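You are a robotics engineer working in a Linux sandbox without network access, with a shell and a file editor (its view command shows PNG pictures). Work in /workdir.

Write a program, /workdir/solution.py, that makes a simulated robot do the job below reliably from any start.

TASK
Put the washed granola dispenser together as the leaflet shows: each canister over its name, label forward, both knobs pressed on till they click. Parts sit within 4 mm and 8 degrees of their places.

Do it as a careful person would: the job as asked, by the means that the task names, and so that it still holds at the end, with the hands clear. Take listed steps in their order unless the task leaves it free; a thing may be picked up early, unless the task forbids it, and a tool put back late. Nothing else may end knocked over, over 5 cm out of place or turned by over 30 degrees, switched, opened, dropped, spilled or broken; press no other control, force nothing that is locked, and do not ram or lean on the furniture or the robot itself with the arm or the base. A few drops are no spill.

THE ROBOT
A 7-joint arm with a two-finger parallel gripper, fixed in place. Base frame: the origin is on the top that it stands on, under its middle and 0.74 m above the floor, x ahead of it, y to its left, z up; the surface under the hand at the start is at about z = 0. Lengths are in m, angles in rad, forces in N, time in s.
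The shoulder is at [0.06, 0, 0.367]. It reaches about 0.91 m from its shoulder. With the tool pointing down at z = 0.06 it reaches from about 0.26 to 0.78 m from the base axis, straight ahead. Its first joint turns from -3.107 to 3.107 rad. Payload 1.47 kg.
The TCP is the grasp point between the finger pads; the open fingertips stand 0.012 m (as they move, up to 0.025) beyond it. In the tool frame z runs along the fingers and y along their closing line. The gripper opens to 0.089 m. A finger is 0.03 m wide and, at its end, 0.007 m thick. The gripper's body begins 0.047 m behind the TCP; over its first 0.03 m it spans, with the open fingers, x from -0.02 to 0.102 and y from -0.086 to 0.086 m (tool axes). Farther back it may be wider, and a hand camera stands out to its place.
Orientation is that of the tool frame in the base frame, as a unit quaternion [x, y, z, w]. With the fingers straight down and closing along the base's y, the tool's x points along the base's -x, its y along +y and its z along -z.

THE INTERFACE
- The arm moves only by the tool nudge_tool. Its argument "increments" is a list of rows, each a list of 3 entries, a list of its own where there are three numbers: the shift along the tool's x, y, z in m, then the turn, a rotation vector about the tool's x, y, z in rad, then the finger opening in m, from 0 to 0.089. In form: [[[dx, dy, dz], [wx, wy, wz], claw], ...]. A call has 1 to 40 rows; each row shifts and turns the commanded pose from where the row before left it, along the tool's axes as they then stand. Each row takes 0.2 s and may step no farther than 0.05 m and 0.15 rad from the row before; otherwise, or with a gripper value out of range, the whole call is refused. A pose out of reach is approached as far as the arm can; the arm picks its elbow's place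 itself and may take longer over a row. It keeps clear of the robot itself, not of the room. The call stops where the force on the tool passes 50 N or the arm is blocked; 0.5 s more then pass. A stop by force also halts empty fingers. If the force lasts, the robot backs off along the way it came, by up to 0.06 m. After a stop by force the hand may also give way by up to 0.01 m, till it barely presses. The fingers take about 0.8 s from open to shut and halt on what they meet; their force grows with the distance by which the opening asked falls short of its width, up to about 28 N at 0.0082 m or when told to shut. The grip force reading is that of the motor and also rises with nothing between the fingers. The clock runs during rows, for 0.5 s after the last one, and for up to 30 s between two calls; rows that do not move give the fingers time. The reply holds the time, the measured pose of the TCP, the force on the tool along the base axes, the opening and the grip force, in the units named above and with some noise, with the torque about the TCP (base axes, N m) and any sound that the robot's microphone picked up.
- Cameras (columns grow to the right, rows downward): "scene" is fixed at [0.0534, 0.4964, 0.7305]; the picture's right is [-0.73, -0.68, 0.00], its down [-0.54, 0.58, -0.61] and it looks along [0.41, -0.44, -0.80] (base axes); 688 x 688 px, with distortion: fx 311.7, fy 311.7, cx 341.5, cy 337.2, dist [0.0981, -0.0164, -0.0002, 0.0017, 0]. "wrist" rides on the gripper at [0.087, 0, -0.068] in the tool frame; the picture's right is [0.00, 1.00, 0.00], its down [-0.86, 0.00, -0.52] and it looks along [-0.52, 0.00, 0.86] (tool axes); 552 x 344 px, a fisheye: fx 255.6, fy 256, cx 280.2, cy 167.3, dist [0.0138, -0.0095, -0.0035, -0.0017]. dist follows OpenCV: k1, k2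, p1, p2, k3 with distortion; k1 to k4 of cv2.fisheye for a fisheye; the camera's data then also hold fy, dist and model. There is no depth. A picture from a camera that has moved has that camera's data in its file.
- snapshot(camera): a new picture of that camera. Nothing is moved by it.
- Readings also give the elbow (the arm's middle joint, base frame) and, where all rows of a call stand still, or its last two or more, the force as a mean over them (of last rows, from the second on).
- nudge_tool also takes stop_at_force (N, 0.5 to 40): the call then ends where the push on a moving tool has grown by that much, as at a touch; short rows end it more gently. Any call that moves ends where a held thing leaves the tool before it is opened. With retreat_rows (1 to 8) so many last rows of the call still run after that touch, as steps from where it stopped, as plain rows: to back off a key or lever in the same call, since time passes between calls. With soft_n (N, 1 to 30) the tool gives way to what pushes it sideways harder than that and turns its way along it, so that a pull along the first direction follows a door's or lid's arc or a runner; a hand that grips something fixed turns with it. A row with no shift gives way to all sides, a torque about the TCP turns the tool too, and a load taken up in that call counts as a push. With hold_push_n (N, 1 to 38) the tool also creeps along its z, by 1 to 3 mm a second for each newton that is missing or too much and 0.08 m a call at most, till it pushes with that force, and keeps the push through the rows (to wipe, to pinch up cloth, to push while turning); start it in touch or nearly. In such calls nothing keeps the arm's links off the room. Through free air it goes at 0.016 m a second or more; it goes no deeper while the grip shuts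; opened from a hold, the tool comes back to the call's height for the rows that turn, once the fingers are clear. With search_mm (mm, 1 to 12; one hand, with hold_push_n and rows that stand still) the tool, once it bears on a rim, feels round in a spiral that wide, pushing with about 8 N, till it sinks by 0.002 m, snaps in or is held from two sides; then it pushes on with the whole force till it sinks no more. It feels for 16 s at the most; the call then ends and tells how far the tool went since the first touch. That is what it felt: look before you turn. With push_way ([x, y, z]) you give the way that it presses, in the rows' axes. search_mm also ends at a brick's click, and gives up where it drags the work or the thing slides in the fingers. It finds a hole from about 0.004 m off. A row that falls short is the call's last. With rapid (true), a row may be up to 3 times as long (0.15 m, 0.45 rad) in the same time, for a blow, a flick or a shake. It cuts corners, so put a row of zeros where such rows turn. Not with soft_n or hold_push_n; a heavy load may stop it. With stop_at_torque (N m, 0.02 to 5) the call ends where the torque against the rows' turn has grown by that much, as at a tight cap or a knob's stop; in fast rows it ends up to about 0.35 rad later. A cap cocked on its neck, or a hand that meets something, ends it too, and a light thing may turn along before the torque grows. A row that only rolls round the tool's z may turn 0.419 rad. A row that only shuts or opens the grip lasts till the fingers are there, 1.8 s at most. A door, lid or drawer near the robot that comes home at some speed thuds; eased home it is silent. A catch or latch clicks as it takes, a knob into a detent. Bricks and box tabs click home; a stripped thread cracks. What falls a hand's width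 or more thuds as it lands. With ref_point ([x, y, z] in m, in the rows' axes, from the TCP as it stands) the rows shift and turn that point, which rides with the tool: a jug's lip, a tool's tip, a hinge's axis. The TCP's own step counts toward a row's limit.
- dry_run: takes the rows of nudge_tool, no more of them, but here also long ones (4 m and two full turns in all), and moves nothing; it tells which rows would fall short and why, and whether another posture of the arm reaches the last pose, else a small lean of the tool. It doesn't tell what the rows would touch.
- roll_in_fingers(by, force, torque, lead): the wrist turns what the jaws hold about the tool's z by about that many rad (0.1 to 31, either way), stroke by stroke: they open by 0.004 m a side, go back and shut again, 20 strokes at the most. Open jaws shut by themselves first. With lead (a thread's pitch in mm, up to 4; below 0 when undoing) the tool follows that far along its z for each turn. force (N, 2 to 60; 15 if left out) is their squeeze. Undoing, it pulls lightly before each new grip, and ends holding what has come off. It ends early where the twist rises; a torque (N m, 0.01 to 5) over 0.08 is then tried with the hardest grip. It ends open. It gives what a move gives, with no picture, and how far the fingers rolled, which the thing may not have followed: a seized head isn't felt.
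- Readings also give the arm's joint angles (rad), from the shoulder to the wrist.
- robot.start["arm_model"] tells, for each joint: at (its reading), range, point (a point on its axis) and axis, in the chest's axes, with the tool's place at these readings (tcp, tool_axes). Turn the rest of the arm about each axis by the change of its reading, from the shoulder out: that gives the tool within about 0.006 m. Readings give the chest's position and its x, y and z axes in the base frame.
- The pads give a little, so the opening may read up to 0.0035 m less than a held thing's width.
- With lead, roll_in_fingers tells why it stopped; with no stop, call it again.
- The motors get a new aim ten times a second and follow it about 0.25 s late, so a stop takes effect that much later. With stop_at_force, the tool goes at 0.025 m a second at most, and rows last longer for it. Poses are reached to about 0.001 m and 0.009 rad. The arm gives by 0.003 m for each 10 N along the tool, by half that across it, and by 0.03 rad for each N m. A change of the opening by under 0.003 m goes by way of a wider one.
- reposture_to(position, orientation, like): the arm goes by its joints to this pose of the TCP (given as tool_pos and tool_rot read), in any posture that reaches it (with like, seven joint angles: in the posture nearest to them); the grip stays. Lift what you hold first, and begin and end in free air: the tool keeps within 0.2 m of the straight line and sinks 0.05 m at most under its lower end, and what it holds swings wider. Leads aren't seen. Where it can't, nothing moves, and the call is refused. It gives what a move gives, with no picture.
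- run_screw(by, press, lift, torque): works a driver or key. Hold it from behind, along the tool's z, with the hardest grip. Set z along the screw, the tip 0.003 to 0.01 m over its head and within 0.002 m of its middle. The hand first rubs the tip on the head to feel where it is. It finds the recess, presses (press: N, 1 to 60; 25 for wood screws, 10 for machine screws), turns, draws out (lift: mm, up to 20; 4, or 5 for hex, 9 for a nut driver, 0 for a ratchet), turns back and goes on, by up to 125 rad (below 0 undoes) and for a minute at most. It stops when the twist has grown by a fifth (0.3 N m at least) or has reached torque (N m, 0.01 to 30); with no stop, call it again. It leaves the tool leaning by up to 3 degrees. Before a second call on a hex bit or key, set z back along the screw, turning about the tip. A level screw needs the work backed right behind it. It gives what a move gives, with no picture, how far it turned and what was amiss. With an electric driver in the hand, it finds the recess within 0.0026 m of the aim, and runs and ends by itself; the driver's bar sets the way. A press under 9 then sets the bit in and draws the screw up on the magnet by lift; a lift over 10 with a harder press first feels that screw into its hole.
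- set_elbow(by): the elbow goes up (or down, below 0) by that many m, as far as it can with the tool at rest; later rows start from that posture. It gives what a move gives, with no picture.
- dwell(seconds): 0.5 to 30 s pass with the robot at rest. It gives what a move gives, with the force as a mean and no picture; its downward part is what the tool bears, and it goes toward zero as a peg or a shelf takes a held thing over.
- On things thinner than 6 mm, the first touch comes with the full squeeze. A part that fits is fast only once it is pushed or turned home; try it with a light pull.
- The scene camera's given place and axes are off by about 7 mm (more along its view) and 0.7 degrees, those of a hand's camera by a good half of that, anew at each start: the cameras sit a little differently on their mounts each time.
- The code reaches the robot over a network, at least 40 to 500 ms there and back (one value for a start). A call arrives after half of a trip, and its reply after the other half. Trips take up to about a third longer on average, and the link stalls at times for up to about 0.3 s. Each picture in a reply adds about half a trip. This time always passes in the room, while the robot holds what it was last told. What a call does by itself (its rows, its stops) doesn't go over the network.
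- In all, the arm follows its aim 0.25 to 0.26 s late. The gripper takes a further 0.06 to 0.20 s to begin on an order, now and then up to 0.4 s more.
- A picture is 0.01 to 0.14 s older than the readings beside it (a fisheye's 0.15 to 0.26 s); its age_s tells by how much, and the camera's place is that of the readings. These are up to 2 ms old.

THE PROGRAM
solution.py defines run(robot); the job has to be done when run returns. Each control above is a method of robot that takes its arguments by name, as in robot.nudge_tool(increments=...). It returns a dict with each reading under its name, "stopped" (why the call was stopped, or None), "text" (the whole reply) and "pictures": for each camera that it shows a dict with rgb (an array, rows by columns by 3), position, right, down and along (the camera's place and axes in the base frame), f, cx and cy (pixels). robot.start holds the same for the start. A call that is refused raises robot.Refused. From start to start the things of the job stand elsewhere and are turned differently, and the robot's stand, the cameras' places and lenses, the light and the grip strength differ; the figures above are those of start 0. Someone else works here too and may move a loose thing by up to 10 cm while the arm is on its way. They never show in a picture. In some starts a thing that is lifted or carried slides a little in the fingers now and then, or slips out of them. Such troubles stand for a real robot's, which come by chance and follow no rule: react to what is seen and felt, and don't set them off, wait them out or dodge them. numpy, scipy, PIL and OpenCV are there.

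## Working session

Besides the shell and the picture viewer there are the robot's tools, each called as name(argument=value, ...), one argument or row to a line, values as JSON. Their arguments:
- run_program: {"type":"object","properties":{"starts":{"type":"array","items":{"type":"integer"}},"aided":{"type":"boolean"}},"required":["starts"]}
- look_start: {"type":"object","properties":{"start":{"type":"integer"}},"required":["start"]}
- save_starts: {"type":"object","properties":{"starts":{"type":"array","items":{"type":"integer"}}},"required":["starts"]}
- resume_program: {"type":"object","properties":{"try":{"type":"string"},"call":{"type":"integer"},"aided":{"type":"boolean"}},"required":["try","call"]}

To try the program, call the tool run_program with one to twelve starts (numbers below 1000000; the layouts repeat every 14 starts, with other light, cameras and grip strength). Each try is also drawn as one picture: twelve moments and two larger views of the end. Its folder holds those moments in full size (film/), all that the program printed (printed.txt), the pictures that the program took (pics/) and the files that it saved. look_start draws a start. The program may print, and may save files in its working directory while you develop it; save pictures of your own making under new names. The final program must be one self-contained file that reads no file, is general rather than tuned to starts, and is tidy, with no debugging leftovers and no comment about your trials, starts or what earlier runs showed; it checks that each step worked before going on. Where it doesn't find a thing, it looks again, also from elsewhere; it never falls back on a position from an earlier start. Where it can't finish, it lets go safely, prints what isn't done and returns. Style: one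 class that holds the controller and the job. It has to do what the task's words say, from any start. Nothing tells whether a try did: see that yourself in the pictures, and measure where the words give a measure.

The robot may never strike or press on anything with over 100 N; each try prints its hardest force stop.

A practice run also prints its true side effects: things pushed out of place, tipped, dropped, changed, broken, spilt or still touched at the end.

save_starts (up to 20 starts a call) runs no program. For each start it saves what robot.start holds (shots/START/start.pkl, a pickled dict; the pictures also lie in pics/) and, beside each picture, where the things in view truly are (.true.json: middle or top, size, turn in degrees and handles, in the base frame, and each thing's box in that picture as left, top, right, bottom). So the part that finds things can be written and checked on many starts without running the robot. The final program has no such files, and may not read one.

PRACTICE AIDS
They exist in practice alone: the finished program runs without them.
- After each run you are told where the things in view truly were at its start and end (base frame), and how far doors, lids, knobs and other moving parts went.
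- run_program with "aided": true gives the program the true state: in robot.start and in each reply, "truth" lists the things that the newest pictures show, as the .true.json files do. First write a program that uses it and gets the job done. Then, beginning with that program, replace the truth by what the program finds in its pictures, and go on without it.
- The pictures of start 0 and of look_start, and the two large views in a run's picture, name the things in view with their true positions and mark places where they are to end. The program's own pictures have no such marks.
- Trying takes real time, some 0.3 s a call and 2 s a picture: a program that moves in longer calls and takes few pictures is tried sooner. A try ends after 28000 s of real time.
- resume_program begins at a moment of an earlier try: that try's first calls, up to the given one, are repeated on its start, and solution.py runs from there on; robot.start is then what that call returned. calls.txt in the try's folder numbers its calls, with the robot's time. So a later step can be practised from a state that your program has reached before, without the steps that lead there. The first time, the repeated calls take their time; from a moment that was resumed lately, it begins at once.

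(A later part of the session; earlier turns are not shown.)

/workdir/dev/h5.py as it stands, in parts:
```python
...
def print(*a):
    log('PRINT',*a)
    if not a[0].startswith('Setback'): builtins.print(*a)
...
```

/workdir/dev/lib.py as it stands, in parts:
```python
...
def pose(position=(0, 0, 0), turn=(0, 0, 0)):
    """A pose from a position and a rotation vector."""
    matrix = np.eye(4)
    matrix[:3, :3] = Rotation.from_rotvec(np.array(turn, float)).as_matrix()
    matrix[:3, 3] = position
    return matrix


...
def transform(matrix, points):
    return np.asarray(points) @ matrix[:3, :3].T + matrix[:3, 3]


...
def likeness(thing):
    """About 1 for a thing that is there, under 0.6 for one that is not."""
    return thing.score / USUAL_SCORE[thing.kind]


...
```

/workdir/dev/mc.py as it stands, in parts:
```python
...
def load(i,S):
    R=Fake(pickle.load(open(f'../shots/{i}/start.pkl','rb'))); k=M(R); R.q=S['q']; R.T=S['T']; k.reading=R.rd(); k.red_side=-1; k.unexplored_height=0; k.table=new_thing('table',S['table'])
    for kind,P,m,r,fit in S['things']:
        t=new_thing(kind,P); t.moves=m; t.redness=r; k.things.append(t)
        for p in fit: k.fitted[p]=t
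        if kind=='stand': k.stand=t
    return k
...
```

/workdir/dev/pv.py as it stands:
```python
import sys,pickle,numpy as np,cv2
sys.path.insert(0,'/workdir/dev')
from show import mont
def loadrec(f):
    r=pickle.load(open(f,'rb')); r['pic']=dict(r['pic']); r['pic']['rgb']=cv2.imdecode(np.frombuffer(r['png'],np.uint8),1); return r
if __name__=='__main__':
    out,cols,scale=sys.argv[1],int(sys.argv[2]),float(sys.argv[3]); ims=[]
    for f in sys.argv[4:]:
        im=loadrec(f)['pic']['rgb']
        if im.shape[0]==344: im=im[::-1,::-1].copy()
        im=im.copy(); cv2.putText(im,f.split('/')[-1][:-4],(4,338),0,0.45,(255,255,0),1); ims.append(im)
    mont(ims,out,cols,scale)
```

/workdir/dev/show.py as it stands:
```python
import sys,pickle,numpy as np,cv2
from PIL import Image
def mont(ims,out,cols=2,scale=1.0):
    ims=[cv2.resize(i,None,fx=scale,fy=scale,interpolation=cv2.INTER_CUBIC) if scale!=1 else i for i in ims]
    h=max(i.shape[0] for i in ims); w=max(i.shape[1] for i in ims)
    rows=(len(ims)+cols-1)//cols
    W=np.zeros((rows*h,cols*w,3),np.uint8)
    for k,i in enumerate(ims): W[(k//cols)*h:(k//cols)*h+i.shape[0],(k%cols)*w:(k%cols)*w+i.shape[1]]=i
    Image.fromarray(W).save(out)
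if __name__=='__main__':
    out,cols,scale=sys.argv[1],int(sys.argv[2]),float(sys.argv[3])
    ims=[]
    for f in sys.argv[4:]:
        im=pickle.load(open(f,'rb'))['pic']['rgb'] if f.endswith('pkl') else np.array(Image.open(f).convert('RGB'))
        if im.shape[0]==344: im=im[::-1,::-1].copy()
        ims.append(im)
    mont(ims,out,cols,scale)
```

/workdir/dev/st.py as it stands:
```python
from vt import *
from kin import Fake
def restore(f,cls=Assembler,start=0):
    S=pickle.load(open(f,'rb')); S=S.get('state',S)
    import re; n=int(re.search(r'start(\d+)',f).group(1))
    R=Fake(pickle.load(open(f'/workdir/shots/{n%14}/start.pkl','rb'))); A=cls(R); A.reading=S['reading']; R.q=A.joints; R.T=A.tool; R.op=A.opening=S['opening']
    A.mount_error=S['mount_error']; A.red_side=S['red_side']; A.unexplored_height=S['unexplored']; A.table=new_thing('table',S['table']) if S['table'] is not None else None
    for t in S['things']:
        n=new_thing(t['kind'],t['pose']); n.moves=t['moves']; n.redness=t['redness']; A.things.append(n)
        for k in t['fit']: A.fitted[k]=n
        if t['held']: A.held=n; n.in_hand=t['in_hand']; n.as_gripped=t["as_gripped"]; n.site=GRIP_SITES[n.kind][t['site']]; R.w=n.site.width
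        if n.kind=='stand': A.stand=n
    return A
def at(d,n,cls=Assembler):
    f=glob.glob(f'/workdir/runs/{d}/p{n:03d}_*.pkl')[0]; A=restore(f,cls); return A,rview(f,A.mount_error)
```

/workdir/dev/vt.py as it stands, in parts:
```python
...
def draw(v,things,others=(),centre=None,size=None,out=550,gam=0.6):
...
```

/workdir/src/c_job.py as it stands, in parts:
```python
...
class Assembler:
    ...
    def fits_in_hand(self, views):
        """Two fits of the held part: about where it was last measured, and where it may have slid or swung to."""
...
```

run_program(
  starts=[54,64,65,66,67,68,69,70],
  aided=true,
)

```text
start 54: the program ran to its end; ended at 1115 s after 655 calls; force stops 0; side effects: none; picture: runs/027_start54/film.png
truly, at the start (base frame, m): black spout middle [0.349, -0.036, 0.019], turned 27.0 degrees; wheel housing middle [0.178, 0.128, 0.025], turned 138.0 degrees; paddle wheel middle [0.224, -0.015, 0.02], turned -7.0 degrees; granola canister middle [0.304, 0.364, 0.068], turned -129.0 degrees; canister lid middle [0.129, 0.27, 0.016], turned 63.0 degrees; black spout middle [0.474, -0.031, 0.019], turned -9.0 degrees; wheel housing middle [0.813, 0.16, 0.025], turned 158.0 degrees; paddle wheel middle [0.641, 0.0, 0.02], turned -2.0 degrees; muesli canister middle [0.642, 0.177, 0.068], turned 158.0 degrees; canister lid middle [0.775, -0.014, 0.016], turned 17.0 degrees; ribbed knob middle [0.163, 0.048, 0.011], turned 93.0 degrees; ribbed knob middle [0.466, 0.046, 0.011], turned 130.0 degrees
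truly, at the end (base frame, m): wheel housing middle [0.327, 0.171, 0.15], turned 180.0 degrees; paddle wheel middle [0.327, 0.16, 0.15], turned 0.0 degrees; granola canister middle [0.328, 0.171, 0.231], turned 0.0 degrees; canister lid middle [0.329, 0.172, 0.307], turned 90.0 degrees; wheel housing middle [0.472, 0.169, 0.15], turned 0.0 degrees; paddle wheel middle [0.472, 0.157, 0.15], turned 0.0 degrees; muesli canister middle [0.472, 0.169, 0.231], turned 0.0 degrees; canister lid middle [0.472, 0.17, 0.307], turned 180.0 degrees; ribbed knob middle [0.327, 0.125, 0.15], turned 180.0 degrees; ribbed knob middle [0.472, 0.12, 0.149], turned 0.0 degrees; dispenser stand middle [0.4, 0.171, 0.08], turned 0.0 degrees
The dispenser is put together.

start 64: the program ran to its end; ended at 890 s after 495 calls; force stops 0; side effects: none; picture: runs/027_start64/film.png
truly, at the start (base frame, m): black spout middle [0.23, -0.192, 0.019], turned -39.0 degrees; wheel housing middle [0.189, -0.059, 0.025], turned -45.0 degrees; paddle wheel middle [0.1, -0.18, 0.02], turned -55.0 degrees; granola canister middle [0.526, -0.003, 0.068], turned -67.0 degrees; canister lid middle [0.206, 0.091, 0.016], turned -106.0 degrees; black spout middle [0.358, -0.337, 0.019], turned 29.0 degrees; wheel housing middle [0.556, -0.371, 0.025], turned -6.0 degrees; paddle wheel middle [0.394, -0.457, 0.02], turned -56.0 degrees; muesli canister middle [0.75, -0.415, 0.068], turned -9.0 degrees; canister lid middle [0.658, -0.551, 0.016], turned -74.0 degrees; ribbed knob middle [0.153, -0.226, 0.011], turned -175.0 degrees; ribbed knob middle [0.512, -0.517, 0.011], turned -175.0 degrees; dispenser stand middle [0.404, -0.162, 0.08], turned -45.0 degrees
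truly, at the end (base frame, m): wheel housing middle [0.353, -0.111, 0.15], turned -45.0 degrees; paddle wheel middle [0.345, -0.119, 0.15], turned -45.0 degrees; granola canister middle [0.353, -0.112, 0.231], turned -45.0 degrees; canister lid middle [0.453, -0.213, 0.307], turned -135.0 degrees; wheel housing middle [0.454, -0.213, 0.15], turned -45.0 degrees; paddle wheel middle [0.447, -0.22, 0.15], turned -45.0 degrees; muesli canister middle [0.454, -0.213, 0.231], turned -45.0 degrees; canister lid middle [0.352, -0.112, 0.307], turned -135.0 degrees; ribbed knob middle [0.32, -0.143, 0.15], turned -45.0 degrees; ribbed knob middle [0.422, -0.246, 0.15], turned 135.0 degrees; dispenser stand middle [0.404, -0.162, 0.08], turned -45.0 degrees
The dispenser is put together.

start 65: the program ran to its end; ended at 1285 s after 763 calls; force stops 0; side effects: none; picture: runs/027_start65/film.png
truly, at the start (base frame, m): black spout middle [0.364, 0.313, 0.019], turned 144.0 degrees; wheel housing middle [0.299, -0.012, 0.025], turned 78.0 degrees; paddle wheel middle [0.185, -0.038, 0.02], turned 15.0 degrees; granola canister middle [0.242, 0.271, 0.068], turned 1.0 degrees; canister lid middle [0.181, 0.116, 0.016], turned 82.0 degrees; black spout middle [0.591, -0.083, 0.019], turned 108.0 degrees; wheel housing middle [0.763, -0.076, 0.025], turned -142.0 degrees; paddle wheel middle [0.675, -0.002, 0.02], turned -2.0 degrees; muesli canister middle [0.679, 0.185, 0.068], turned 85.0 degrees; canister lid middle [0.878, 0.184, 0.016], turned 131.0 degrees; ribbed knob middle [0.415, -0.008, 0.011], turned -150.0 degrees; ribbed knob middle [0.512, -0.063, 0.011], turned 26.0 degrees; dispenser stand middle [0.45, 0.121, 0.08],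 turned 0.0 degrees
truly, at the end (base frame, m): wheel housing middle [0.378, 0.121, 0.15], turned -180.0 degrees; paddle wheel middle [0.522, 0.11, 0.15], turned 0.0 degrees; granola canister middle [0.378, 0.121, 0.231], turned 0.0 degrees; canister lid middle [0.378, 0.121, 0.307], turned 90.0 degrees; wheel housing middle [0.523, 0.12, 0.15], turned 0.0 degrees; paddle wheel middle [0.378, 0.11, 0.15], turned 1.0 degrees; muesli canister middle [0.523, 0.12, 0.231], turned -1.0 degrees; canister lid middle [0.523, 0.12, 0.307], turned 179.0 degrees; ribbed knob middle [0.379, 0.075, 0.15], turned 1.0 degrees; ribbed knob middle [0.522, 0.075, 0.15], turned 180.0 degrees; dispenser stand middle [0.45, 0.121, 0.08], turned 0.0 degrees
The dispenser is put together.

start 66: the program ran to its end; ended at 902 s after 532 calls; force stops 0; side effects: none; picture: runs/027_start66/film.png
truly, at the start (base frame, m): black spout middle [0.556, -0.158, 0.019], turned -89.0 degrees; wheel housing middle [0.438, -0.06, 0.025], turned 86.0 degrees; paddle wheel middle [0.262, -0.091, 0.02], turned -7.0 degrees; granola canister middle [0.249, 0.138, 0.068], turned 30.0 degrees; canister lid middle [0.457, 0.254, 0.016], turned 60.0 degrees; black spout middle [0.435, -0.156, 0.019], turned 178.0 degrees; wheel housing middle [0.734, 0.035, 0.025], turned 64.0 degrees; paddle wheel middle [0.73, -0.102, 0.02], turned -17.0 degrees; muesli canister middle [0.735, 0.155, 0.068], turned 0.0 degrees; canister lid middle [0.876, -0.003, 0.016], turned 46.0 degrees; ribbed knob middle [0.331, -0.056, 0.011], turned 129.0 degrees; ribbed knob middle [0.839, -0.155, 0.011], turned -33.0 degrees; dispenser stand middle [0.5, 0.071, 0.08], turned 0.0 degrees
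truly, at the end (base frame, m): wheel housing middle [0.571, 0.07, 0.15], turned -180.0 degrees; paddle wheel middle [0.428, 0.06, 0.15], turned -1.0 degrees; granola canister middle [0.427, 0.07, 0.231], turned 0.0 degrees; canister lid middle [0.57, 0.069, 0.307], turned -90.0 degrees; wheel housing middle [0.428, 0.07, 0.15], turned 180.0 degrees; paddle wheel middle [0.571, 0.06, 0.15], turned 0.0 degrees; muesli canister middle [0.571, 0.069, 0.231], turned 0.0 degrees; canister lid middle [0.428, 0.07, 0.307], turned 180.0 degrees; ribbed knob middle [0.427, 0.025, 0.15], turned -1.0 degrees; ribbed knob middle [0.571, 0.025, 0.15], turned -180.0 degrees; dispenser stand middle [0.5, 0.071, 0.08], turned 0.0 degrees
The dispenser is put together.

start 67: the program ran to its end; ended at 825 s after 500 calls; force stops 0; side effects: none; picture: runs/027_start67/film.png
truly, at the start (base frame, m): black spout middle [0.465, 0.03, 0.019], turned -138.0 degrees; wheel housing middle [0.163, 0.077, 0.025], turned 104.0 degrees; paddle wheel middle [0.195, -0.021, 0.02], turned -28.0 degrees; granola canister middle [0.184, 0.365, 0.068], turned 30.0 degrees; canister lid middle [0.02, 0.252, 0.016], turned 5.0 degrees; black spout middle [0.696, 0.022, 0.019], turned 96.0 degrees; wheel housing middle [0.466, 0.347, 0.025], turned -2.0 degrees; paddle wheel middle [0.593, -0.027, 0.02], turned -7.0 degrees; muesli canister middle [0.659, 0.153, 0.068], turned 169.0 degrees; canister lid middle [0.826, 0.081, 0.016], turned -76.0 degrees; ribbed knob middle [0.282, -0.018, 0.011], turned 99.0 degrees; ribbed knob middle [0.414, -0.054, 0.011], turned 35.0 degrees; dispenser stand middle [0.4, 0.171, 0.08], turned 0.0 degrees
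truly, at the end (base frame, m): wheel housing middle [0.329, 0.171, 0.15], turned 180.0 degrees; paddle wheel middle [0.329, 0.16, 0.15], turned 0.0 degrees; granola canister middle [0.328, 0.171, 0.231], turned 0.0 degrees; canister lid middle [0.328, 0.172, 0.307], turned 0.0 degrees; wheel housing middle [0.471, 0.171, 0.15], turned 0.0 degrees; paddle wheel middle [0.471, 0.16, 0.15], turned 0.0 degrees; muesli canister middle [0.471, 0.171, 0.231], turned 0.0 degrees; canister lid middle [0.472, 0.172, 0.307], turned -90.0 degrees; ribbed knob middle [0.329, 0.125, 0.15], turned -180.0 degrees; ribbed knob middle [0.471, 0.125, 0.15], turned 180.0 degrees; dispenser stand middle [0.4, 0.171, 0.08], turned 0.0 degrees
The dispenser is put together.

start 68: the program ran to its end; ended at 1020 s after 586 calls; force stops 0; side effects: none; picture: runs/027_start68/film.png
truly, at the start (base frame, m): black spout middle [0.349, -0.036, 0.019], turned 27.0 degrees; wheel housing middle [0.178, 0.128, 0.025], turned 138.0 degrees; paddle wheel middle [0.224, -0.015, 0.02], turned -7.0 degrees; granola canister middle [0.304, 0.364, 0.068], turned -129.0 degrees; canister lid middle [0.129, 0.27, 0.016], turned 63.0 degrees; black spout middle [0.474, -0.031, 0.019], turned -9.0 degrees; wheel housing middle [0.813, 0.16, 0.025], turned 158.0 degrees; paddle wheel middle [0.641, 0.0, 0.02], turned -2.0 degrees; muesli canister middle [0.642, 0.177, 0.068], turned 158.0 degrees; canister lid middle [0.775, -0.014, 0.016], turned 17.0 degrees; ribbed knob middle [0.163, 0.048, 0.011], turned 93.0 degrees; ribbed knob middle [0.466, 0.046, 0.011], turned 130.0 degrees
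truly, at the end (base frame, m): wheel housing middle [0.328, 0.17, 0.15], turned 180.0 degrees; paddle wheel middle [0.327, 0.16, 0.15], turned 180.0 degrees; granola canister middle [0.328, 0.17, 0.231], turned 0.0 degrees; canister lid middle [0.329, 0.169, 0.307], turned -1.0 degrees; wheel housing middle [0.472, 0.17, 0.15], turned 0.0 degrees; paddle wheel middle [0.471, 0.16, 0.15], turned 0.0 degrees; muesli canister middle [0.471, 0.169, 0.231], turned 0.0 degrees; canister lid middle [0.472, 0.169, 0.307], turned 0.0 degrees; ribbed knob middle [0.327, 0.124, 0.15], turned 180.0 degrees; ribbed knob middle [0.471, 0.125, 0.15], turned 0.0 degrees; dispenser stand middle [0.4, 0.171, 0.08], turned 0.0 degrees
The dispenser is put together.

start 69: the program ran to its end; ended at 1903 s after 912 calls; force stops 0; side effects: none; picture: runs/027_start69/film.png
truly, at the start (base frame, m): black spout middle [0.526, -0.074, 0.019], turned 125.0 degrees; wheel housing middle [0.367, -0.076, 0.025], turned -129.0 degrees; paddle wheel middle [0.267, -0.11, 0.02], turned -6.0 degrees; granola canister middle [0.25, 0.187, 0.068], turned -170.0 degrees; canister lid middle [0.226, 0.03, 0.016], turned 27.0 degrees; black spout middle [0.595, -0.169, 0.019], turned -154.0 degrees; wheel housing middle [0.575, 0.289, 0.025], turned 1.0 degrees; paddle wheel middle [0.738, -0.078, 0.02], turned -9.0 degrees; muesli canister middle [0.44, 0.29, 0.068], turned 178.0 degrees; canister lid middle [0.865, -0.049, 0.016], turned 169.0 degrees; ribbed knob middle [0.382, -0.168, 0.011], turned -20.0 degrees; ribbed knob middle [0.615, -0.067, 0.011], turned -74.0 degrees; dispenser stand middle [0.5, 0.071, 0.08], turned 0.0 degrees
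truly, at the end (base frame, m): wheel housing middle [0.572, 0.07, 0.15], turned -1.0 degrees; paddle wheel middle [0.572, 0.06, 0.15], turned 0.0 degrees; granola canister middle [0.428, 0.071, 0.231], turned 0.0 degrees; canister lid middle [0.572, 0.072, 0.307], turned 89.0 degrees; wheel housing middle [0.428, 0.07, 0.15], turned 0.0 degrees; paddle wheel middle [0.428, 0.06, 0.15], turned 0.0 degrees; muesli canister middle [0.572, 0.071, 0.231], turned -1.0 degrees; canister lid middle [0.428, 0.07, 0.307], turned -90.0 degrees; ribbed knob middle [0.428, 0.025, 0.15], turned 180.0 degrees; ribbed knob middle [0.572, 0.025, 0.15], turned 180.0 degrees; dispenser stand middle [0.5, 0.071, 0.08], turned 0.0 degrees
The dispenser is put together.

start 70: the program ran to its end; ended at 792 s after 480 calls; force stops 0; side effects: none; picture: runs/027_start70/film.png
truly, at the start (base frame, m): black spout middle [0.553, 0.07, 0.019], turned -20.0 degrees; wheel housing middle [0.645, -0.355, 0.025], turned -48.0 degrees; paddle wheel middle [0.687, 0.029, 0.02], turned -159.0 degrees; granola canister middle [0.805, -0.27, 0.068], turned -82.0 degrees; canister lid middle [0.826, -0.099, 0.016], turned -86.0 degrees; black spout middle [0.444, 0.057, 0.019], turned -126.0 degrees; wheel housing middle [0.5, -0.249, 0.025], turned -91.0 degrees; paddle wheel middle [0.342, 0.068, 0.02], turned -157.0 degrees; muesli canister middle [0.319, -0.198, 0.068], turned 172.0 degrees; canister lid middle [0.162, -0.19, 0.016], turned 41.0 degrees; ribbed knob middle [0.766, 0.101, 0.011], turned 111.0 degrees; ribbed knob middle [0.216, 0.111, 0.011], turned -124.0 degrees; dispenser stand middle [0.55, -0.122, 0.08], turned -180.0 degrees
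truly, at the end (base frame, m): wheel housing middle [0.622, -0.12, 0.15], turned -1.0 degrees; paddle wheel middle [0.622, -0.11, 0.15], turned 179.0 degrees; granola canister middle [0.622, -0.119, 0.231], turned 179.0 degrees; canister lid middle [0.477, -0.119, 0.307], turned 90.0 degrees; wheel housing middle [0.477, -0.12, 0.15], turned 0.0 degrees; paddle wheel middle [0.477, -0.11, 0.15], turned 180.0 degrees; muesli canister middle [0.478, -0.12, 0.231], turned 180.0 degrees; canister lid middle [0.623, -0.119, 0.307], turned 89.0 degrees; ribbed knob middle [0.623, -0.074, 0.15], turned 177.0 degrees; ribbed knob middle [0.477, -0.075, 0.15], turned 180.0 degrees; dispenser stand middle [0.55, -0.122, 0.08], turned 180.0 degrees
The dispenser is put together.
```

```bash
cd /workdir; grep -n -A32 "TAKE knob" runs/027_start54/log.txt | cut -c1-230 | head -70;  for s in 54 64 65 66 67 68 69 70; do echo == $s; grep -E "PRINT|press wheel|press.*False left" runs/027_start$s/log.txt | cut -c1-200; done
```

```text
83:TAKE knob [0.466 0.047 0.   ] cost 1.996 lean 47 t 460.7 call 271 cpu 103
84-   p051_follow_part follow knob 0.444 err [ 0.4  0.4 -0.5] yaw 2.3 tilt 0/0 like [(1.19, 72), (0.86, 72), (0.55, 48), (0.02, 66)] 
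85-   p052_follow_part follow knob 0.256 err [ 0.6  0.4 -0.5] yaw -6.6 tilt 0/0 like [(1.06, 72), (0.53, 72), (0.42, 48), (0.15, 88)] 
86-   gripped 0.034
87-   REFUSED 289 reposture_to it found no way there; nothing moved
88-   p053_insert hand 1 steady 0.88 err [ 0.4  0.2 -0. ] slid 1.00 err [-2.3  0.4  0.5] shift [-3.9  0.2 -0.3] turn 4.3
89-   p054_measure_grip hand 2 steady 0.94 err [ 0.8 -0.1  0.2] slid 1.08 err [-2.   0.   0.7] shift [-4.   0.2 -0.3] turn 4.3
90-   p055_has_slid hand 1 steady 1.00 err [-2.1  0.7  0.3] slid 1.02 err [-2.3  0.6 -0.3] shift [-0.5 -0.1 -1.2] turn 4.0
91-   STOP 306 nudge_tool 40 4 move/press_home/press_home/ease_home/insert t 524.5 [0.4718, 0.0896, 0.1561] F [-0.1, 0.1, -0.8] op 0.0336 27.4 stopped in row 16: the force on the tool changed by as much as was asked; the commanded
92-   STOP 307 nudge_tool 33 6 move/press_home/press_home/ease_home/insert t 526.9 [0.4721, 0.0897, 0.1563] F [-1.1, 0.2, -0.6] op 0.0336 27.7 stopped in row 9: the force on the tool changed by as much as was asked; the commanded 
93-   press knob False left 17.537 clicked False
94-   p056_insert hand 1 steady 0.96 err [-2.9  0.7  0.7] slid 1.00 err [-2.8  0.7 -0.3] shift [-1.1 -0.1 -1. ] turn 4.6
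95-   p057_has_slid hand 1 steady 1.00 err [-2.3 -0.2  0.2] slid 1.01 err [-1.7 -0.2 -0.4] shift [ 1.3  0.1 -1.3] turn 0.9
96-   STOP 318 nudge_tool 40 4 move/press_home/press_home/ease_home/insert t 542.2 [0.4716, 0.0895, 0.1562] F [0.1, -2.5, -0.2] op 0.0336 27.9 stopped in row 19: the force on the tool changed by as much as was asked; the commanded
97-   STOP 319 nudge_tool 32 6 move/press_home/press_home/ease_home/insert t 544.5 [0.4722, 0.0894, 0.1553] F [-0.1, -1.0, -0.5] op 0.0336 27.5 stopped in row 9: the force on the tool changed by as much as was asked; the commanded
98-   press knob False left 15.489 clicked False
99-   p058_insert hand 1 steady 0.97 err [-3.2  0.1  1. ] slid 1.02 err [-2.3  0.2  0.2] shift [ 1.   0.3 -0.9] turn 0.9
100-   STOP 328 nudge_tool 40 4 move/press_home/press_home/ease_home/insert t 560.3 [0.471, 0.0973, 0.1583] F [0.0, 0.1, 1.4] op 0.0336 27.9 stopped in row 29: the force on the tool changed by as much as was asked; the commanded p
101-   STOP 329 nudge_tool 19 6 move/press_home/press_home/ease_home/insert t 564.0 [0.4722, 0.1027, 0.1587] F [-0.5, -1.1, 1.8] op 0.0336 27.6 stopped in row 15: the force on the tool changed by as much as was asked; the commande
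102-   press knob False left 9.749 clicked False
103-PRINT Setback: the knob would not go in.
104-ADV 334
105-PUT knob
106-   p059_put_down hand 1 steady 0.99 err [-2.4  0.1  0.6] slid 1.00 err [-2.1  0.3 -0. ] shift [ 0.7  0.3 -1. ] turn 0.2
107-   p060_follow_part follow knob 0.553 err [-0.4  0.1 -0.5] yaw 4.9 tilt 0/0 like [(1.19, 72), (0.87, 72), (0.55, 48), (0.15, 90)] 
108-ADV 348
109-   p062_inspect seated housing True misfit 0.788 0.149 err [-0.4  1.  -0.6] yaw 0.1 tilt 0/0 like 1.196 2
110-   p062_inspect seated wheel True misfit 3.107 0.266 err [-0.1  0.7  0.9] yaw -0.1 tilt 15/90 like 0.951 2
111-ADV 354
112:TAKE knob [0.569 0.001 0.   ] cost 1.709 lean 48 t 602.5 call 354 cpu 115
113-   p063_follow_part follow knob 0.015 err [-0.4  0.1 -0.5] yaw 1.8 tilt 0/0 like [(1.19, 72), (0.92, 72), (0.55, 48), (0.0, 49)] 
114-   p064_follow_part follow knob 0.406 err [-0.2 -0.2 -0.5] yaw -6.9 tilt 0/0 like [(1.04, 72), (0.76, 72), (0.43, 48), (0.14, 90)] 
115-   gripped 0.034
116-   p065_insert hand 1 steady 0.85 err [-0.1  0.1 -1.1] slid 0.99 err [-2.5  0.2 -0.7] shift [-3.1  0.1 -0.7] turn 2.9
117-   p066_measure_grip hand 2 steady 0.90 err [ 0.2  0.2 -0.4] slid 1.07 err [-2.7  0.4  0.2] shift [-3.8  0.2 -0.6] turn 4.1
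118-   p067_has_slid hand 1 steady 0.96 err [-3.3  0.4 -0. ] slid 0.98 err [-2.8  0.4 -0.3] shift [ 0.5 -0.  -0.1] turn 0.1
119-   STOP 385 nudge_tool 40 4 move/press_home/press_home/ease_home/insert t 656.0 [0.4723, 0.0895, 0.1567] F [0.4, -1.5, -1.4] op 0.0339 27.4 stopped in row 18: the force on the tool changed by as much as was asked; the commande
120-   STOP 386 nudge_tool 32 6 move/press_home/press_home/ease_home/insert t 658.1 [0.4727, 0.0895, 0.1567] F [-0.5, -0.5, -0.2] op 0.0339 27.1 stopped in row 7: the force on the tool changed by as much as was asked; the commande
121-   press knob False left 16.66 clicked False
122-   p068_insert hand 1 steady 0.98 err [-2.   0.2 -0.6] slid 1.00 err [-2.2  0.2 -0.1] shift [0.4 0.  0.1] turn 0.1
123-   p069_has_slid hand 1 steady 0.94 err [-3.   0.   0.1] slid 0.98 err [-3.   0.1  0. ] shift [-0.7  0.   0.7] turn 0.9
124-   STOP 397 nudge_tool 40 4 move/press_home/press_home/ease_home/insert t 672.9 [0.4732, 0.0891, 0.1546] F [0.5, 0.7, 0.0] op 0.0339 26.9 stopped in row 16: the force on the tool changed by as much as was asked; the commanded 
125-   STOP 398 nudge_tool 34 6 move/press_home/press_home/ease_home/insert t 675.1 [0.4724, 0.0892, 0.1554] F [0.0, -1.2, 0.0] op 0.0339 27.5 stopped in row 8: the force on the tool changed by as much as was asked; the commanded 
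126-   press knob False left 17.271 clicked False
127-   p070_insert hand 1 steady 0.98 err [-1.8 -0.4 -0.2] slid 0.98 err [-1.6 -0.3 -0.3] shift [0.2 0.  0.1] turn 0.1
128-   STOP 407 nudge_tool 40 4 move/press_home/press_home/ease_home/insert t 688.3 [0.472, 0.091, 0.158] F [0.8, -0.5, 0.4] op 0.0339 27.2 stopped in row 16: the force on the tool changed by as much as was asked; the commanded po
129-   STOP 408 nudge_tool 30 6 move/press_home/press_home/ease_home/insert t 690.7 [0.4723, 0.0925, 0.1586] F [0.1, -0.6, 2.7] op 0.0339 27.6 stopped in row 9: the force on the tool changed by as much as was asked; the commanded 
130-   STOP 409 nudge_tool 28 8 move/press_home/press_home/ease_home/insert t 697.0 [0.4721, 0.1043, 0.1589] F [0.9, -0.1, 1.6] op 0.0339 26.7 stopped in row 28: the force on the tool changed by as much as was asked; the commanded
131-   STOP 412 nudge_tool 16 4 move/feel_way/press_home/press_home/ease_home t 702.7 [0.4715, 0.1012, 0.1588] F [0.8, 1.4, 2.0] op 0.0339 27.2 stopped in row 9: the force on the tool changed by as much as was asked; the commanded
132-   STOP 413 nudge_tool 12 4 move/feel_way/press_home/press_home/ease_home t 704.8 [0.4719, 0.0997, 0.1587] F [1.1, 0.7, 0.8] op 0.0339 27.8 stopped in row 8: the force on the tool changed by as much as was asked; the commanded
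133-   press knob True left 3.253 clicked False
134-ADV 415
135-   p072_inspect seated housing True misfit 0.719 0.209 err [-0.1  1.  -0.3] yaw -0.0 tilt 0/0 like 1.096 2
136-   p072_inspect seated knob True misfit 0.749 0.066 err [-0.6  3.9  0.7] yaw -1.0 tilt 90/90 like 0.942 2
137-ADV 421
138:TAKE knob [0.162 0.049 0.   ] cost 4.177 lean 32 t 713.7 call 421 cpu 124
139-   p073_follow_part follow knob 0.6 err [-1.6  0.4 -0.5] yaw -6.4 tilt 0/0 like [(1.18, 90), (0.93, 90), (0.69, 88), (0.23, 92)] 
140-   p074_follow_part follow knob 1.188 err [-0.5  0.1 -0.5] yaw -5.6 tilt 0/0 like [(1.0, 94), (0.58, 94), (0.73, 88), (0.21, 46)] 
141-   gripped 0.035
142-   p075_insert hand 1 steady 0.98 err [ 0.3 -0.2  0.6] slid 1.00 err [ 0.6 -0.   1.1] shift [0.6 0.2 1.1] turn 0.9
143-   p076_has_slid hand 1 steady 0.94 err [-0.6 -0.3  1.5] slid 1.00 err [ 0.2 -0.3  1.3] shift [ 0.9 -0.   0.4] turn 1.2
144-   STOP 449 nudge_tool 40 4 move/press_home/press_home/ease_home/insert t 764.2 [0.3266, 0.1035, 0.1515] F [0.4, -1.0, 0.2] op 0.0354 28.3 stopped in row 37: the force on the tool changed by as much as was asked; the commanded
145-   press knob True left 0.242 clicked True
146-ADV 451
147-   p078_inspect seated housing True misfit 0.657 0.215 err [ 0.5  0.3 -0.2] yaw 0.2 tilt 0/0 like 1.161 2
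148-   p078_inspect seated knob True misfit 1.126 0.254 err [-0.2  1.4  0. ] yaw -0.0 tilt 90/90 like 1.149 2
149-ADV 457
150-TAKE canister [0.642 0.178 0.   ] cost 0.667 lean 0 t 773.4 call 457 cpu 134
151-   p079_follow_part follow canister 0.326 err [ 0.5  0.8 -0.5] yaw -0.4 tilt 0/0 like [(1.11, 523), (0.66, 523), (0.59, 523), (0.48, 523)] 
152-   p080_follow_part follow canister 0.183 err [ 0.6  0.9 -0.5] yaw -0.3 tilt 0/0 like [(1.03, 482), (0.65, 480), (0.52, 480), (0.45, 482)] 
== 54
   press wheel True left -0.349 clicked False
   press wheel True left 0.064 clicked False
   press knob False left 17.537 clicked False
   press knob False left 15.489 clicked False
   press knob False left 9.749 clicked False
PRINT Setback: the knob would not go in.
   press knob False left 16.66 clicked False
   press knob False left 17.271 clicked False
PRINT Setback: the lid slipped out of the fingers.
PRINT The dispenser is put together.
== 64
   press wheel True left 0.337 clicked False
   press wheel True left 1.213 clicked False
PRINT The dispenser is put together.
== 65
PRINT Setback: the wheel slipped out of the fingers.
   press wheel True left 0.378 clicked False
   press wheel True left 4.406 clicked False
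PRINT Setback: the lid slipped out of the fingers.
PRINT Setback: the canister slipped out of the fingers.
PRINT Setback: the lid slipped out of the fingers.
PRINT The dispenser is put together.
== 66
PRINT Setback: the spout is not where it was.
   press wheel True left -3.188 clicked False
   press wheel False left 24.921 clicked False
   press wheel True left 0.422 clicked False
PRINT The dispenser is put together.
== 67
   press wheel True left 1.13 clicked False
   press wheel True left 0.341 clicked False
PRINT Setback: the lid is not where it was.
PRINT The dispenser is put together.
== 68
PRINT Setback: the spout is not where it was.
   press wheel True left 0.31 clicked False
PRINT Setback: the wheel slipped out of the fingers.
   press wheel True left 0.2 clicked False
PRINT Setback: the canister slipped out of the fingers.
PRINT The dispenser is put together.
== 69
PRINT Setback: the housing slipped out of the fingers.
PRINT Setback: the housing slipped out of the fingers.
PRINT Setback: the wheel slipped out of the fingers.
   press wheel True left 0.285 clicked False
PRINT Setback: the wheel is not where it was.
   press wheel True left 0.097 clicked False
PRINT Setback: the lid is not where it was.
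   press lid False left 6.623 clicked False
PRINT Setback: the lid slipped out of the fingers.
PRINT The dispenser is put together.
== 70
   press wheel True left -2.561 clicked False
   press wheel True left 0.497 clicked False
PRINT The dispenser is put together.
```

```bash
cd /workdir/dev && cat vt.py | head -60; cat > k6.py <<'EOF'
from st import *
ims=[]
for n in (53,54,65):
    A,v=at('027_start54',n)
    st,sl=A.fits_in_hand([v])
    print(n,likeness(st),likeness(sl),st.seen,sl.seen)
    for T in ([],[st],[sl]):
        ims.append(draw(v,T,centre=st.pose[:3,3],size=0.06,out=400))
mont(ims,'../v/a.png',3,1)
EOF
./py k6.py
```

```text
import os; os.environ["OMP_NUM_THREADS"]=os.environ["OPENBLAS_NUM_THREADS"]="1"
import sys,glob,time,os
sys.path.insert(0,'/workdir/dev')
import lib
from lib import *
from pv import loadrec
from show import mont
np.set_printoptions(precision=2,suppress=True,linewidth=170)
def rview(f,err=np.eye(4)):
    r=loadrec(f); v=make_view(r['pic'],r['tool'],r['opening'],err); v.rec=r; v.name=f; return v
def draw(v,things,others=(),centre=None,size=None,out=550,gam=0.6):
    im=(255*(v.rgb/255)**gam).astype(np.uint8)
    if centre is None: s=out/552; uv=np.array([275.5,171.5]); shape=(out,int(out*344/552))
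    else: uv=project(v,np.array([centre]))[0][0]; s=out/(size/np.linalg.norm(centre-v.camera[:3,3])*255); shape=(out,out)
    M=np.array([[-s,0,shape[0]/2+s*uv[0]],[0,-s,shape[1]/2+s*uv[1]]]); im=cv2.warpAffine(im,M,shape,flags=cv2.INTER_CUBIC)
    for t in things:
        i=visible_edges(v,t.kind,t.pose,[o for o in (*things,*others) if o is not t])
        for u in project(v,transform(t.pose,lib.MODELS[t.kind].points[i]))[0]@M[:,:2].T+M[:,2]: cv2.circle(im,tuple(np.round(u*4).astype(int)),5 if centre is not None else 2,(255,0,255),-1,cv2.LINE_AA,2)
    return im
def truth_things(views):
    T={}
    for v in views:
        for t in v.rec['truth']: T[(t['name'],tuple(np.round(t['centre'],2)))]=t
    out=[]
    for t in T.values():
        n=thing_from_truth(t)
        if not any(o.kind==n.kind and np.linalg.norm(o.pose[:3,3]-n.pose[:3,3])<0.01 for o in out): out.append(n)
    return out
def flat(t,s=0.003,a=0.05): return freedom(np.eye(3),(s,s,0),(0,0,a),t.pose[:3,3])
CAMF=freedom(np.eye(3),[0.004]*3,[0.008]*3,np.zeros(3))
def survey_views(d,err=np.eye(4)): return [rview(f,err) for f in sorted(glob.glob(d+'/p00[0-7]_[os][vu]*.pkl'))]
53 0.8762573316755644 1.0028797850386628 58 60
54 0.8696350530956495 1.011376663372733 58 58
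65 0.8503847079041749 0.9937260571300772 59 60
```

View /workdir/v/a.png

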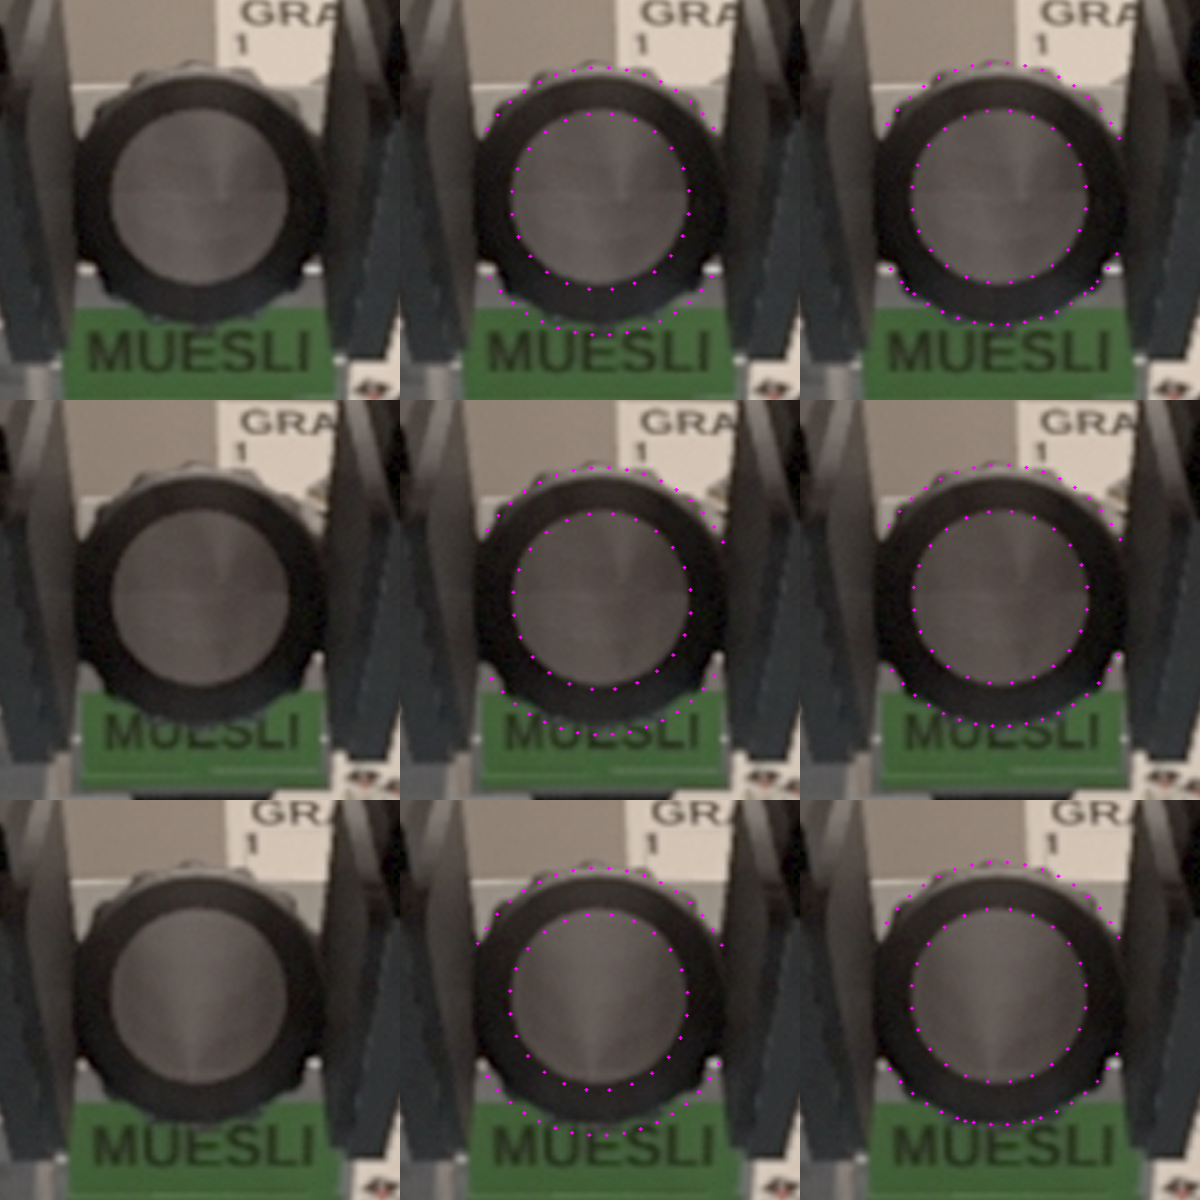

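```bash
cd /workdir/dev && cat > k7.py <<'EOF'
from st import *
rows=[]
for d in sorted(glob.glob('../runs/0[12]*_start*')):
    if int(d.split('/')[-1][:3])<16: continue
    first=None
    for f in sorted(glob.glob(d+'/p*.pkl')):
        if not any(k in f for k in('insert','has_slid','measure','follow')): continue
        r=pickle.load(open(f,'rb'))
        h=[t for t in r['state']['things'] if t['held']]
        if not h or h[0]['kind']!='knob': first=None; continue
        if first is None: first=h[0]['in_hand']; k=0
        T=[t for t in r['truth'] if t['name']=='ribbed knob']
        if not T: continue
        P=r['tool']@first; c=transform(P,(0,0,0.0105)); t=min(T,key=lambda t:np.linalg.norm(t['centre']-c))
        e=1000*(t['centre']-c)@P[:3,:3]; 
        rows.append((d[8:],f.split('/')[-1][:9],k,round(t['tilt']-np.degrees(np.arccos(P[2,2])),1),round(1000*(t['centre']-c)[2],1),round(e[2],1))); k+=1
A=np.array([r[3:] for r in rows if r[2]==0]); print(len(A),A.mean(0),A.std(0),np.abs(A).max(0))
for r in rows:
    if abs(r[3])>2 or abs(r[4])>1.8 or abs(r[5])>2: print(r)
print(len(rows))
EOF
./py k7.py; grep -h "press knob" ../runs/0{1[6-9],2*}_start*/log.txt | awk '{print $3,$7}' | sort | uniq -c;  grep  "press knob.*clicked False" ../runs/0{1[6-9],2*}_start*/log.txt; grep -h "press knob True" ../runs/0{1[6-9],2*}_start*/log.txt | awk '{print $5}' | sort -n | awk '{a[NR]=$1} END{print a[1],a[2],a[int(NR/10)],a[int(NR/2)],a[int(NR*0.9)],a[NR-1],a[NR]}'
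```

```text
86 [ 0.   -0.28  0.05] [0.35 0.83 0.66] [2.1 2.6 2.1]
('016_start17', 'p064_inse', 0, np.float64(-0.1), np.float64(2.0), np.float64(-0.4))
('016_start17', 'p065_has_', 1, np.float64(-0.2), np.float64(2.2), np.float64(-0.7))
('016_start18', 'p053_inse', 0, np.float64(-0.0), np.float64(-1.9), np.float64(0.9))
('016_start31', 'p060_inse', 0, np.float64(-0.2), np.float64(-0.4), np.float64(-2.1))
('016_start31', 'p061_has_', 1, np.float64(0.1), np.float64(0.1), np.float64(-2.2))
('019_start30', 'p071_inse', 0, np.float64(-0.0), np.float64(-2.6), np.float64(-0.1))
('019_start30', 'p072_has_', 1, np.float64(-0.1), np.float64(-2.3), np.float64(0.7))
('019_start30', 'p073_inse', 2, np.float64(-0.1), np.float64(-2.1), np.float64(0.3))
('019_start30', 'p074_has_', 3, np.float64(0.0), np.float64(-2.3), np.float64(-0.0))
('021_start49', 'p160_inse', 0, np.float64(0.9), np.float64(-1.9), np.float64(0.4))
('026_start63', 'p060_has_', 1, np.float64(-0.4), np.float64(-2.1), np.float64(-0.2))
('027_start54', 'p065_inse', 0, np.float64(-2.1), np.float64(-0.1), np.float64(-0.5))
('027_start54', 'p066_meas', 1, np.float64(-2.1), np.float64(0.6), np.float64(-0.3))
('027_start54', 'p068_inse', 3, np.float64(-2.8), np.float64(0.3), np.float64(-0.7))
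('027_start54', 'p069_has_', 4, np.float64(-2.2), np.float64(0.0), np.float64(-0.5))
('027_start54', 'p070_inse', 5, np.float64(-2.9), np.float64(0.5), np.float64(-0.8))
('027_start70', 'p054_has_', 1, np.float64(0.1), np.float64(-1.9), np.float64(-0.2))
196
      9 False False
      1 True False
     91 True True
../runs/017_start32/log.txt:   press knob False left 16.071 clicked False
../runs/017_start32/log.txt:   press knob False left 16.331 clicked False
../runs/017_start32/log.txt:   press knob False left 16.414 clicked False
../runs/019_start30/log.txt:   press knob False left 17.597 clicked False
../runs/027_start54/log.txt:   press knob False left 17.537 clicked False
../runs/027_start54/log.txt:   press knob False left 15.489 clicked False
../runs/027_start54/log.txt:   press knob False left 9.749 clicked False
../runs/027_start54/log.txt:   press knob False left 16.66 clicked False
../runs/027_start54/log.txt:   press knob False left 17.271 clicked False
../runs/027_start54/log.txt:   press knob True left 3.253 clicked False
-3.054 -3.046 -2.569 -1.126 -0.09 0.505 3.253
```

```bash
cd /workdir && sed -n '/^32[6-9] /p;/^33[0-4] /p;/^40[6-9] /p;/^41[0-5] /p' runs/027_start54/calls2.txt | sed 's/the force on the tool changed by as much as was asked; the commanded pose now lies on the reached one//' | cut -c1-200; grep -h "snap" runs/0{19,2*}_start*/calls2.txt | awk '{print $4}' | sort | uniq -c; grep -h -A1 "snap" runs/02*_start*/calls2.txt | grep press_home | grep -v stopped | sed 's/.*F \(\[[^]]*\]\).*/\1/' | tr -d '[],' | awk '{print sqrt($1*$1+$2*$2+$3*$3)}' | sort -n | tail -8
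```

```text
326 nudge_tool 1 None move/settle/insert/insert/advance t 553.2 [0.472, 0.0809, 0.158] F [-0.4, -0.3, 0.0] op 0.0336 27.8 None [] [0.185, 0.237, -0.264, 2.365, 0.998, 0.901, 0.749]
327 nudge_tool 1 None move/settle/insert/insert/advance t 554.0 [0.4719, 0.0808, 0.1592] F [0.6, -0.1, -1.3] op 0.0336 28.0 None [] [0.185, 0.234, -0.264, 2.367, 0.995, 0.901, 0.75]
328 nudge_tool 40 4 move/press_home/press_home/ease_home/insert t 560.3 [0.471, 0.0973, 0.1583] F [0.0, 0.1, 1.4] op 0.0336 27.9 stopped in row 29: the force on the tool changed by as much as was aske
329 nudge_tool 19 6 move/press_home/press_home/ease_home/insert t 564.0 [0.4722, 0.1027, 0.1587] F [-0.5, -1.1, 1.8] op 0.0336 27.6 stopped in row 15: the force on the tool changed by as much as was a
330 nudge_tool 10 8 move/press_home/press_home/ease_home/insert t 566.5 [0.473, 0.1045, 0.1586] F [-1.6, -4.2, 2.0] op 0.0336 28.1 None [] [0.216, 0.232, -0.23, 2.372, 1.031, 0.866, 0.775]
331 nudge_tool 7 10 move/press_home/press_home/ease_home/insert t 568.5 [0.4727, 0.105, 0.159] F [-0.8, -8.1, 1.2] op 0.0336 27.9 None [] [0.22, 0.227, -0.23, 2.375, 1.03, 0.859, 0.784]
332 nudge_tool 3 None move/press_home/press_home/ease_home/insert t 569.7 [0.4729, 0.1048, 0.1587] F [-0.1, -3.9, 2.5] op 0.0336 28.2 None [] [0.216, 0.23, -0.23, 2.374, 1.033, 0.864, 0.777]
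333 nudge_tool 16 4 move/feel_way/press_home/press_home/ease_home t 573.5 [0.4711, 0.0925, 0.1588] F [-0.1, 0.3, -0.3] op 0.0336 28.0 None [] [0.197, 0.229, -0.244, 2.374, 1.012, 0.883, 0.763]
334 nudge_tool 8 None move/insert/insert/advance/advance t 575.7 [0.471, 0.0475, 0.1596] F [0.0, 0.4, -0.2] op 0.0336 28.4 None [] [0.129, 0.244, -0.298, 2.347, 0.946, 0.949, 0.717]
406 nudge_tool 1 None move/settle/insert/insert/advance t 684.6 [0.4723, 0.0821, 0.1567] F [-0.2, -0.3, -0.3] op 0.0339 27.5 None [] [-0.108, 0.237, 0.035, 2.365, 0.939, 0.86, 0.747]
407 nudge_tool 40 4 move/press_home/press_home/ease_home/insert t 688.3 [0.472, 0.091, 0.158] F [0.8, -0.5, 0.4] op 0.0339 27.2 stopped in row 16: the force on the tool changed by as much as was asked
408 nudge_tool 30 6 move/press_home/press_home/ease_home/insert t 690.7 [0.4723, 0.0925, 0.1586] F [0.1, -0.6, 2.7] op 0.0339 27.6 stopped in row 9: the force on the tool changed by as much as was ask
409 nudge_tool 28 8 move/press_home/press_home/ease_home/insert t 697.0 [0.4721, 0.1043, 0.1589] F [0.9, -0.1, 1.6] op 0.0339 26.7 stopped in row 28: the force on the tool changed by as much as was as
410 nudge_tool 8 10 move/press_home/press_home/ease_home/insert t 699.2 [0.4728, 0.1053, 0.1591] F [-0.7, -6.5, 2.7] op 0.0339 27.4 None [] [-0.075, 0.229, 0.063, 2.375, 0.977, 0.826, 0.77]
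411 nudge_tool 3 None move/press_home/press_home/ease_home/insert t 700.4 [0.4728, 0.1051, 0.1591] F [1.8, -1.3, 2.2] op 0.0339 27.5 None [] [-0.077, 0.23, 0.063, 2.374, 0.977, 0.829, 0.766]
412 nudge_tool 16 4 move/feel_way/press_home/press_home/ease_home t 702.7 [0.4715, 0.1012, 0.1588] F [0.8, 1.4, 2.0] op 0.0339 27.2 stopped in row 9: the force on the tool changed by as much as was as
413 nudge_tool 12 4 move/feel_way/press_home/press_home/ease_home t 704.8 [0.4719, 0.0997, 0.1587] F [1.1, 0.7, 0.8] op 0.0339 27.8 stopped in row 8: the force on the tool changed by as much as was as
414 nudge_tool 3 None grip/insert/insert/advance/advance t 706.4 [0.4726, 0.0994, 0.1586] F [1.5, -0.3, -0.1] op 0.0485 0.0 None ['mean force: [-0.22, 0.11, 0.09]'] [-0.084, 0.234, 0.054, 2.368, 0.962
415 nudge_tool 7 None move/insert/insert/advance/advance t 708.4 [0.4719, 0.0438, 0.1565] F [-0.4, 0.5, -0.3] op 0.0485 0.1 None [] [-0.162, 0.255, -0.016, 2.339, 0.885, 0.92, 0.705]
     43 4
     21 6
      3 8
6.08769
6.09426
6.18142
6.45446
6.67907
6.76314
7.47061
9.50053
```

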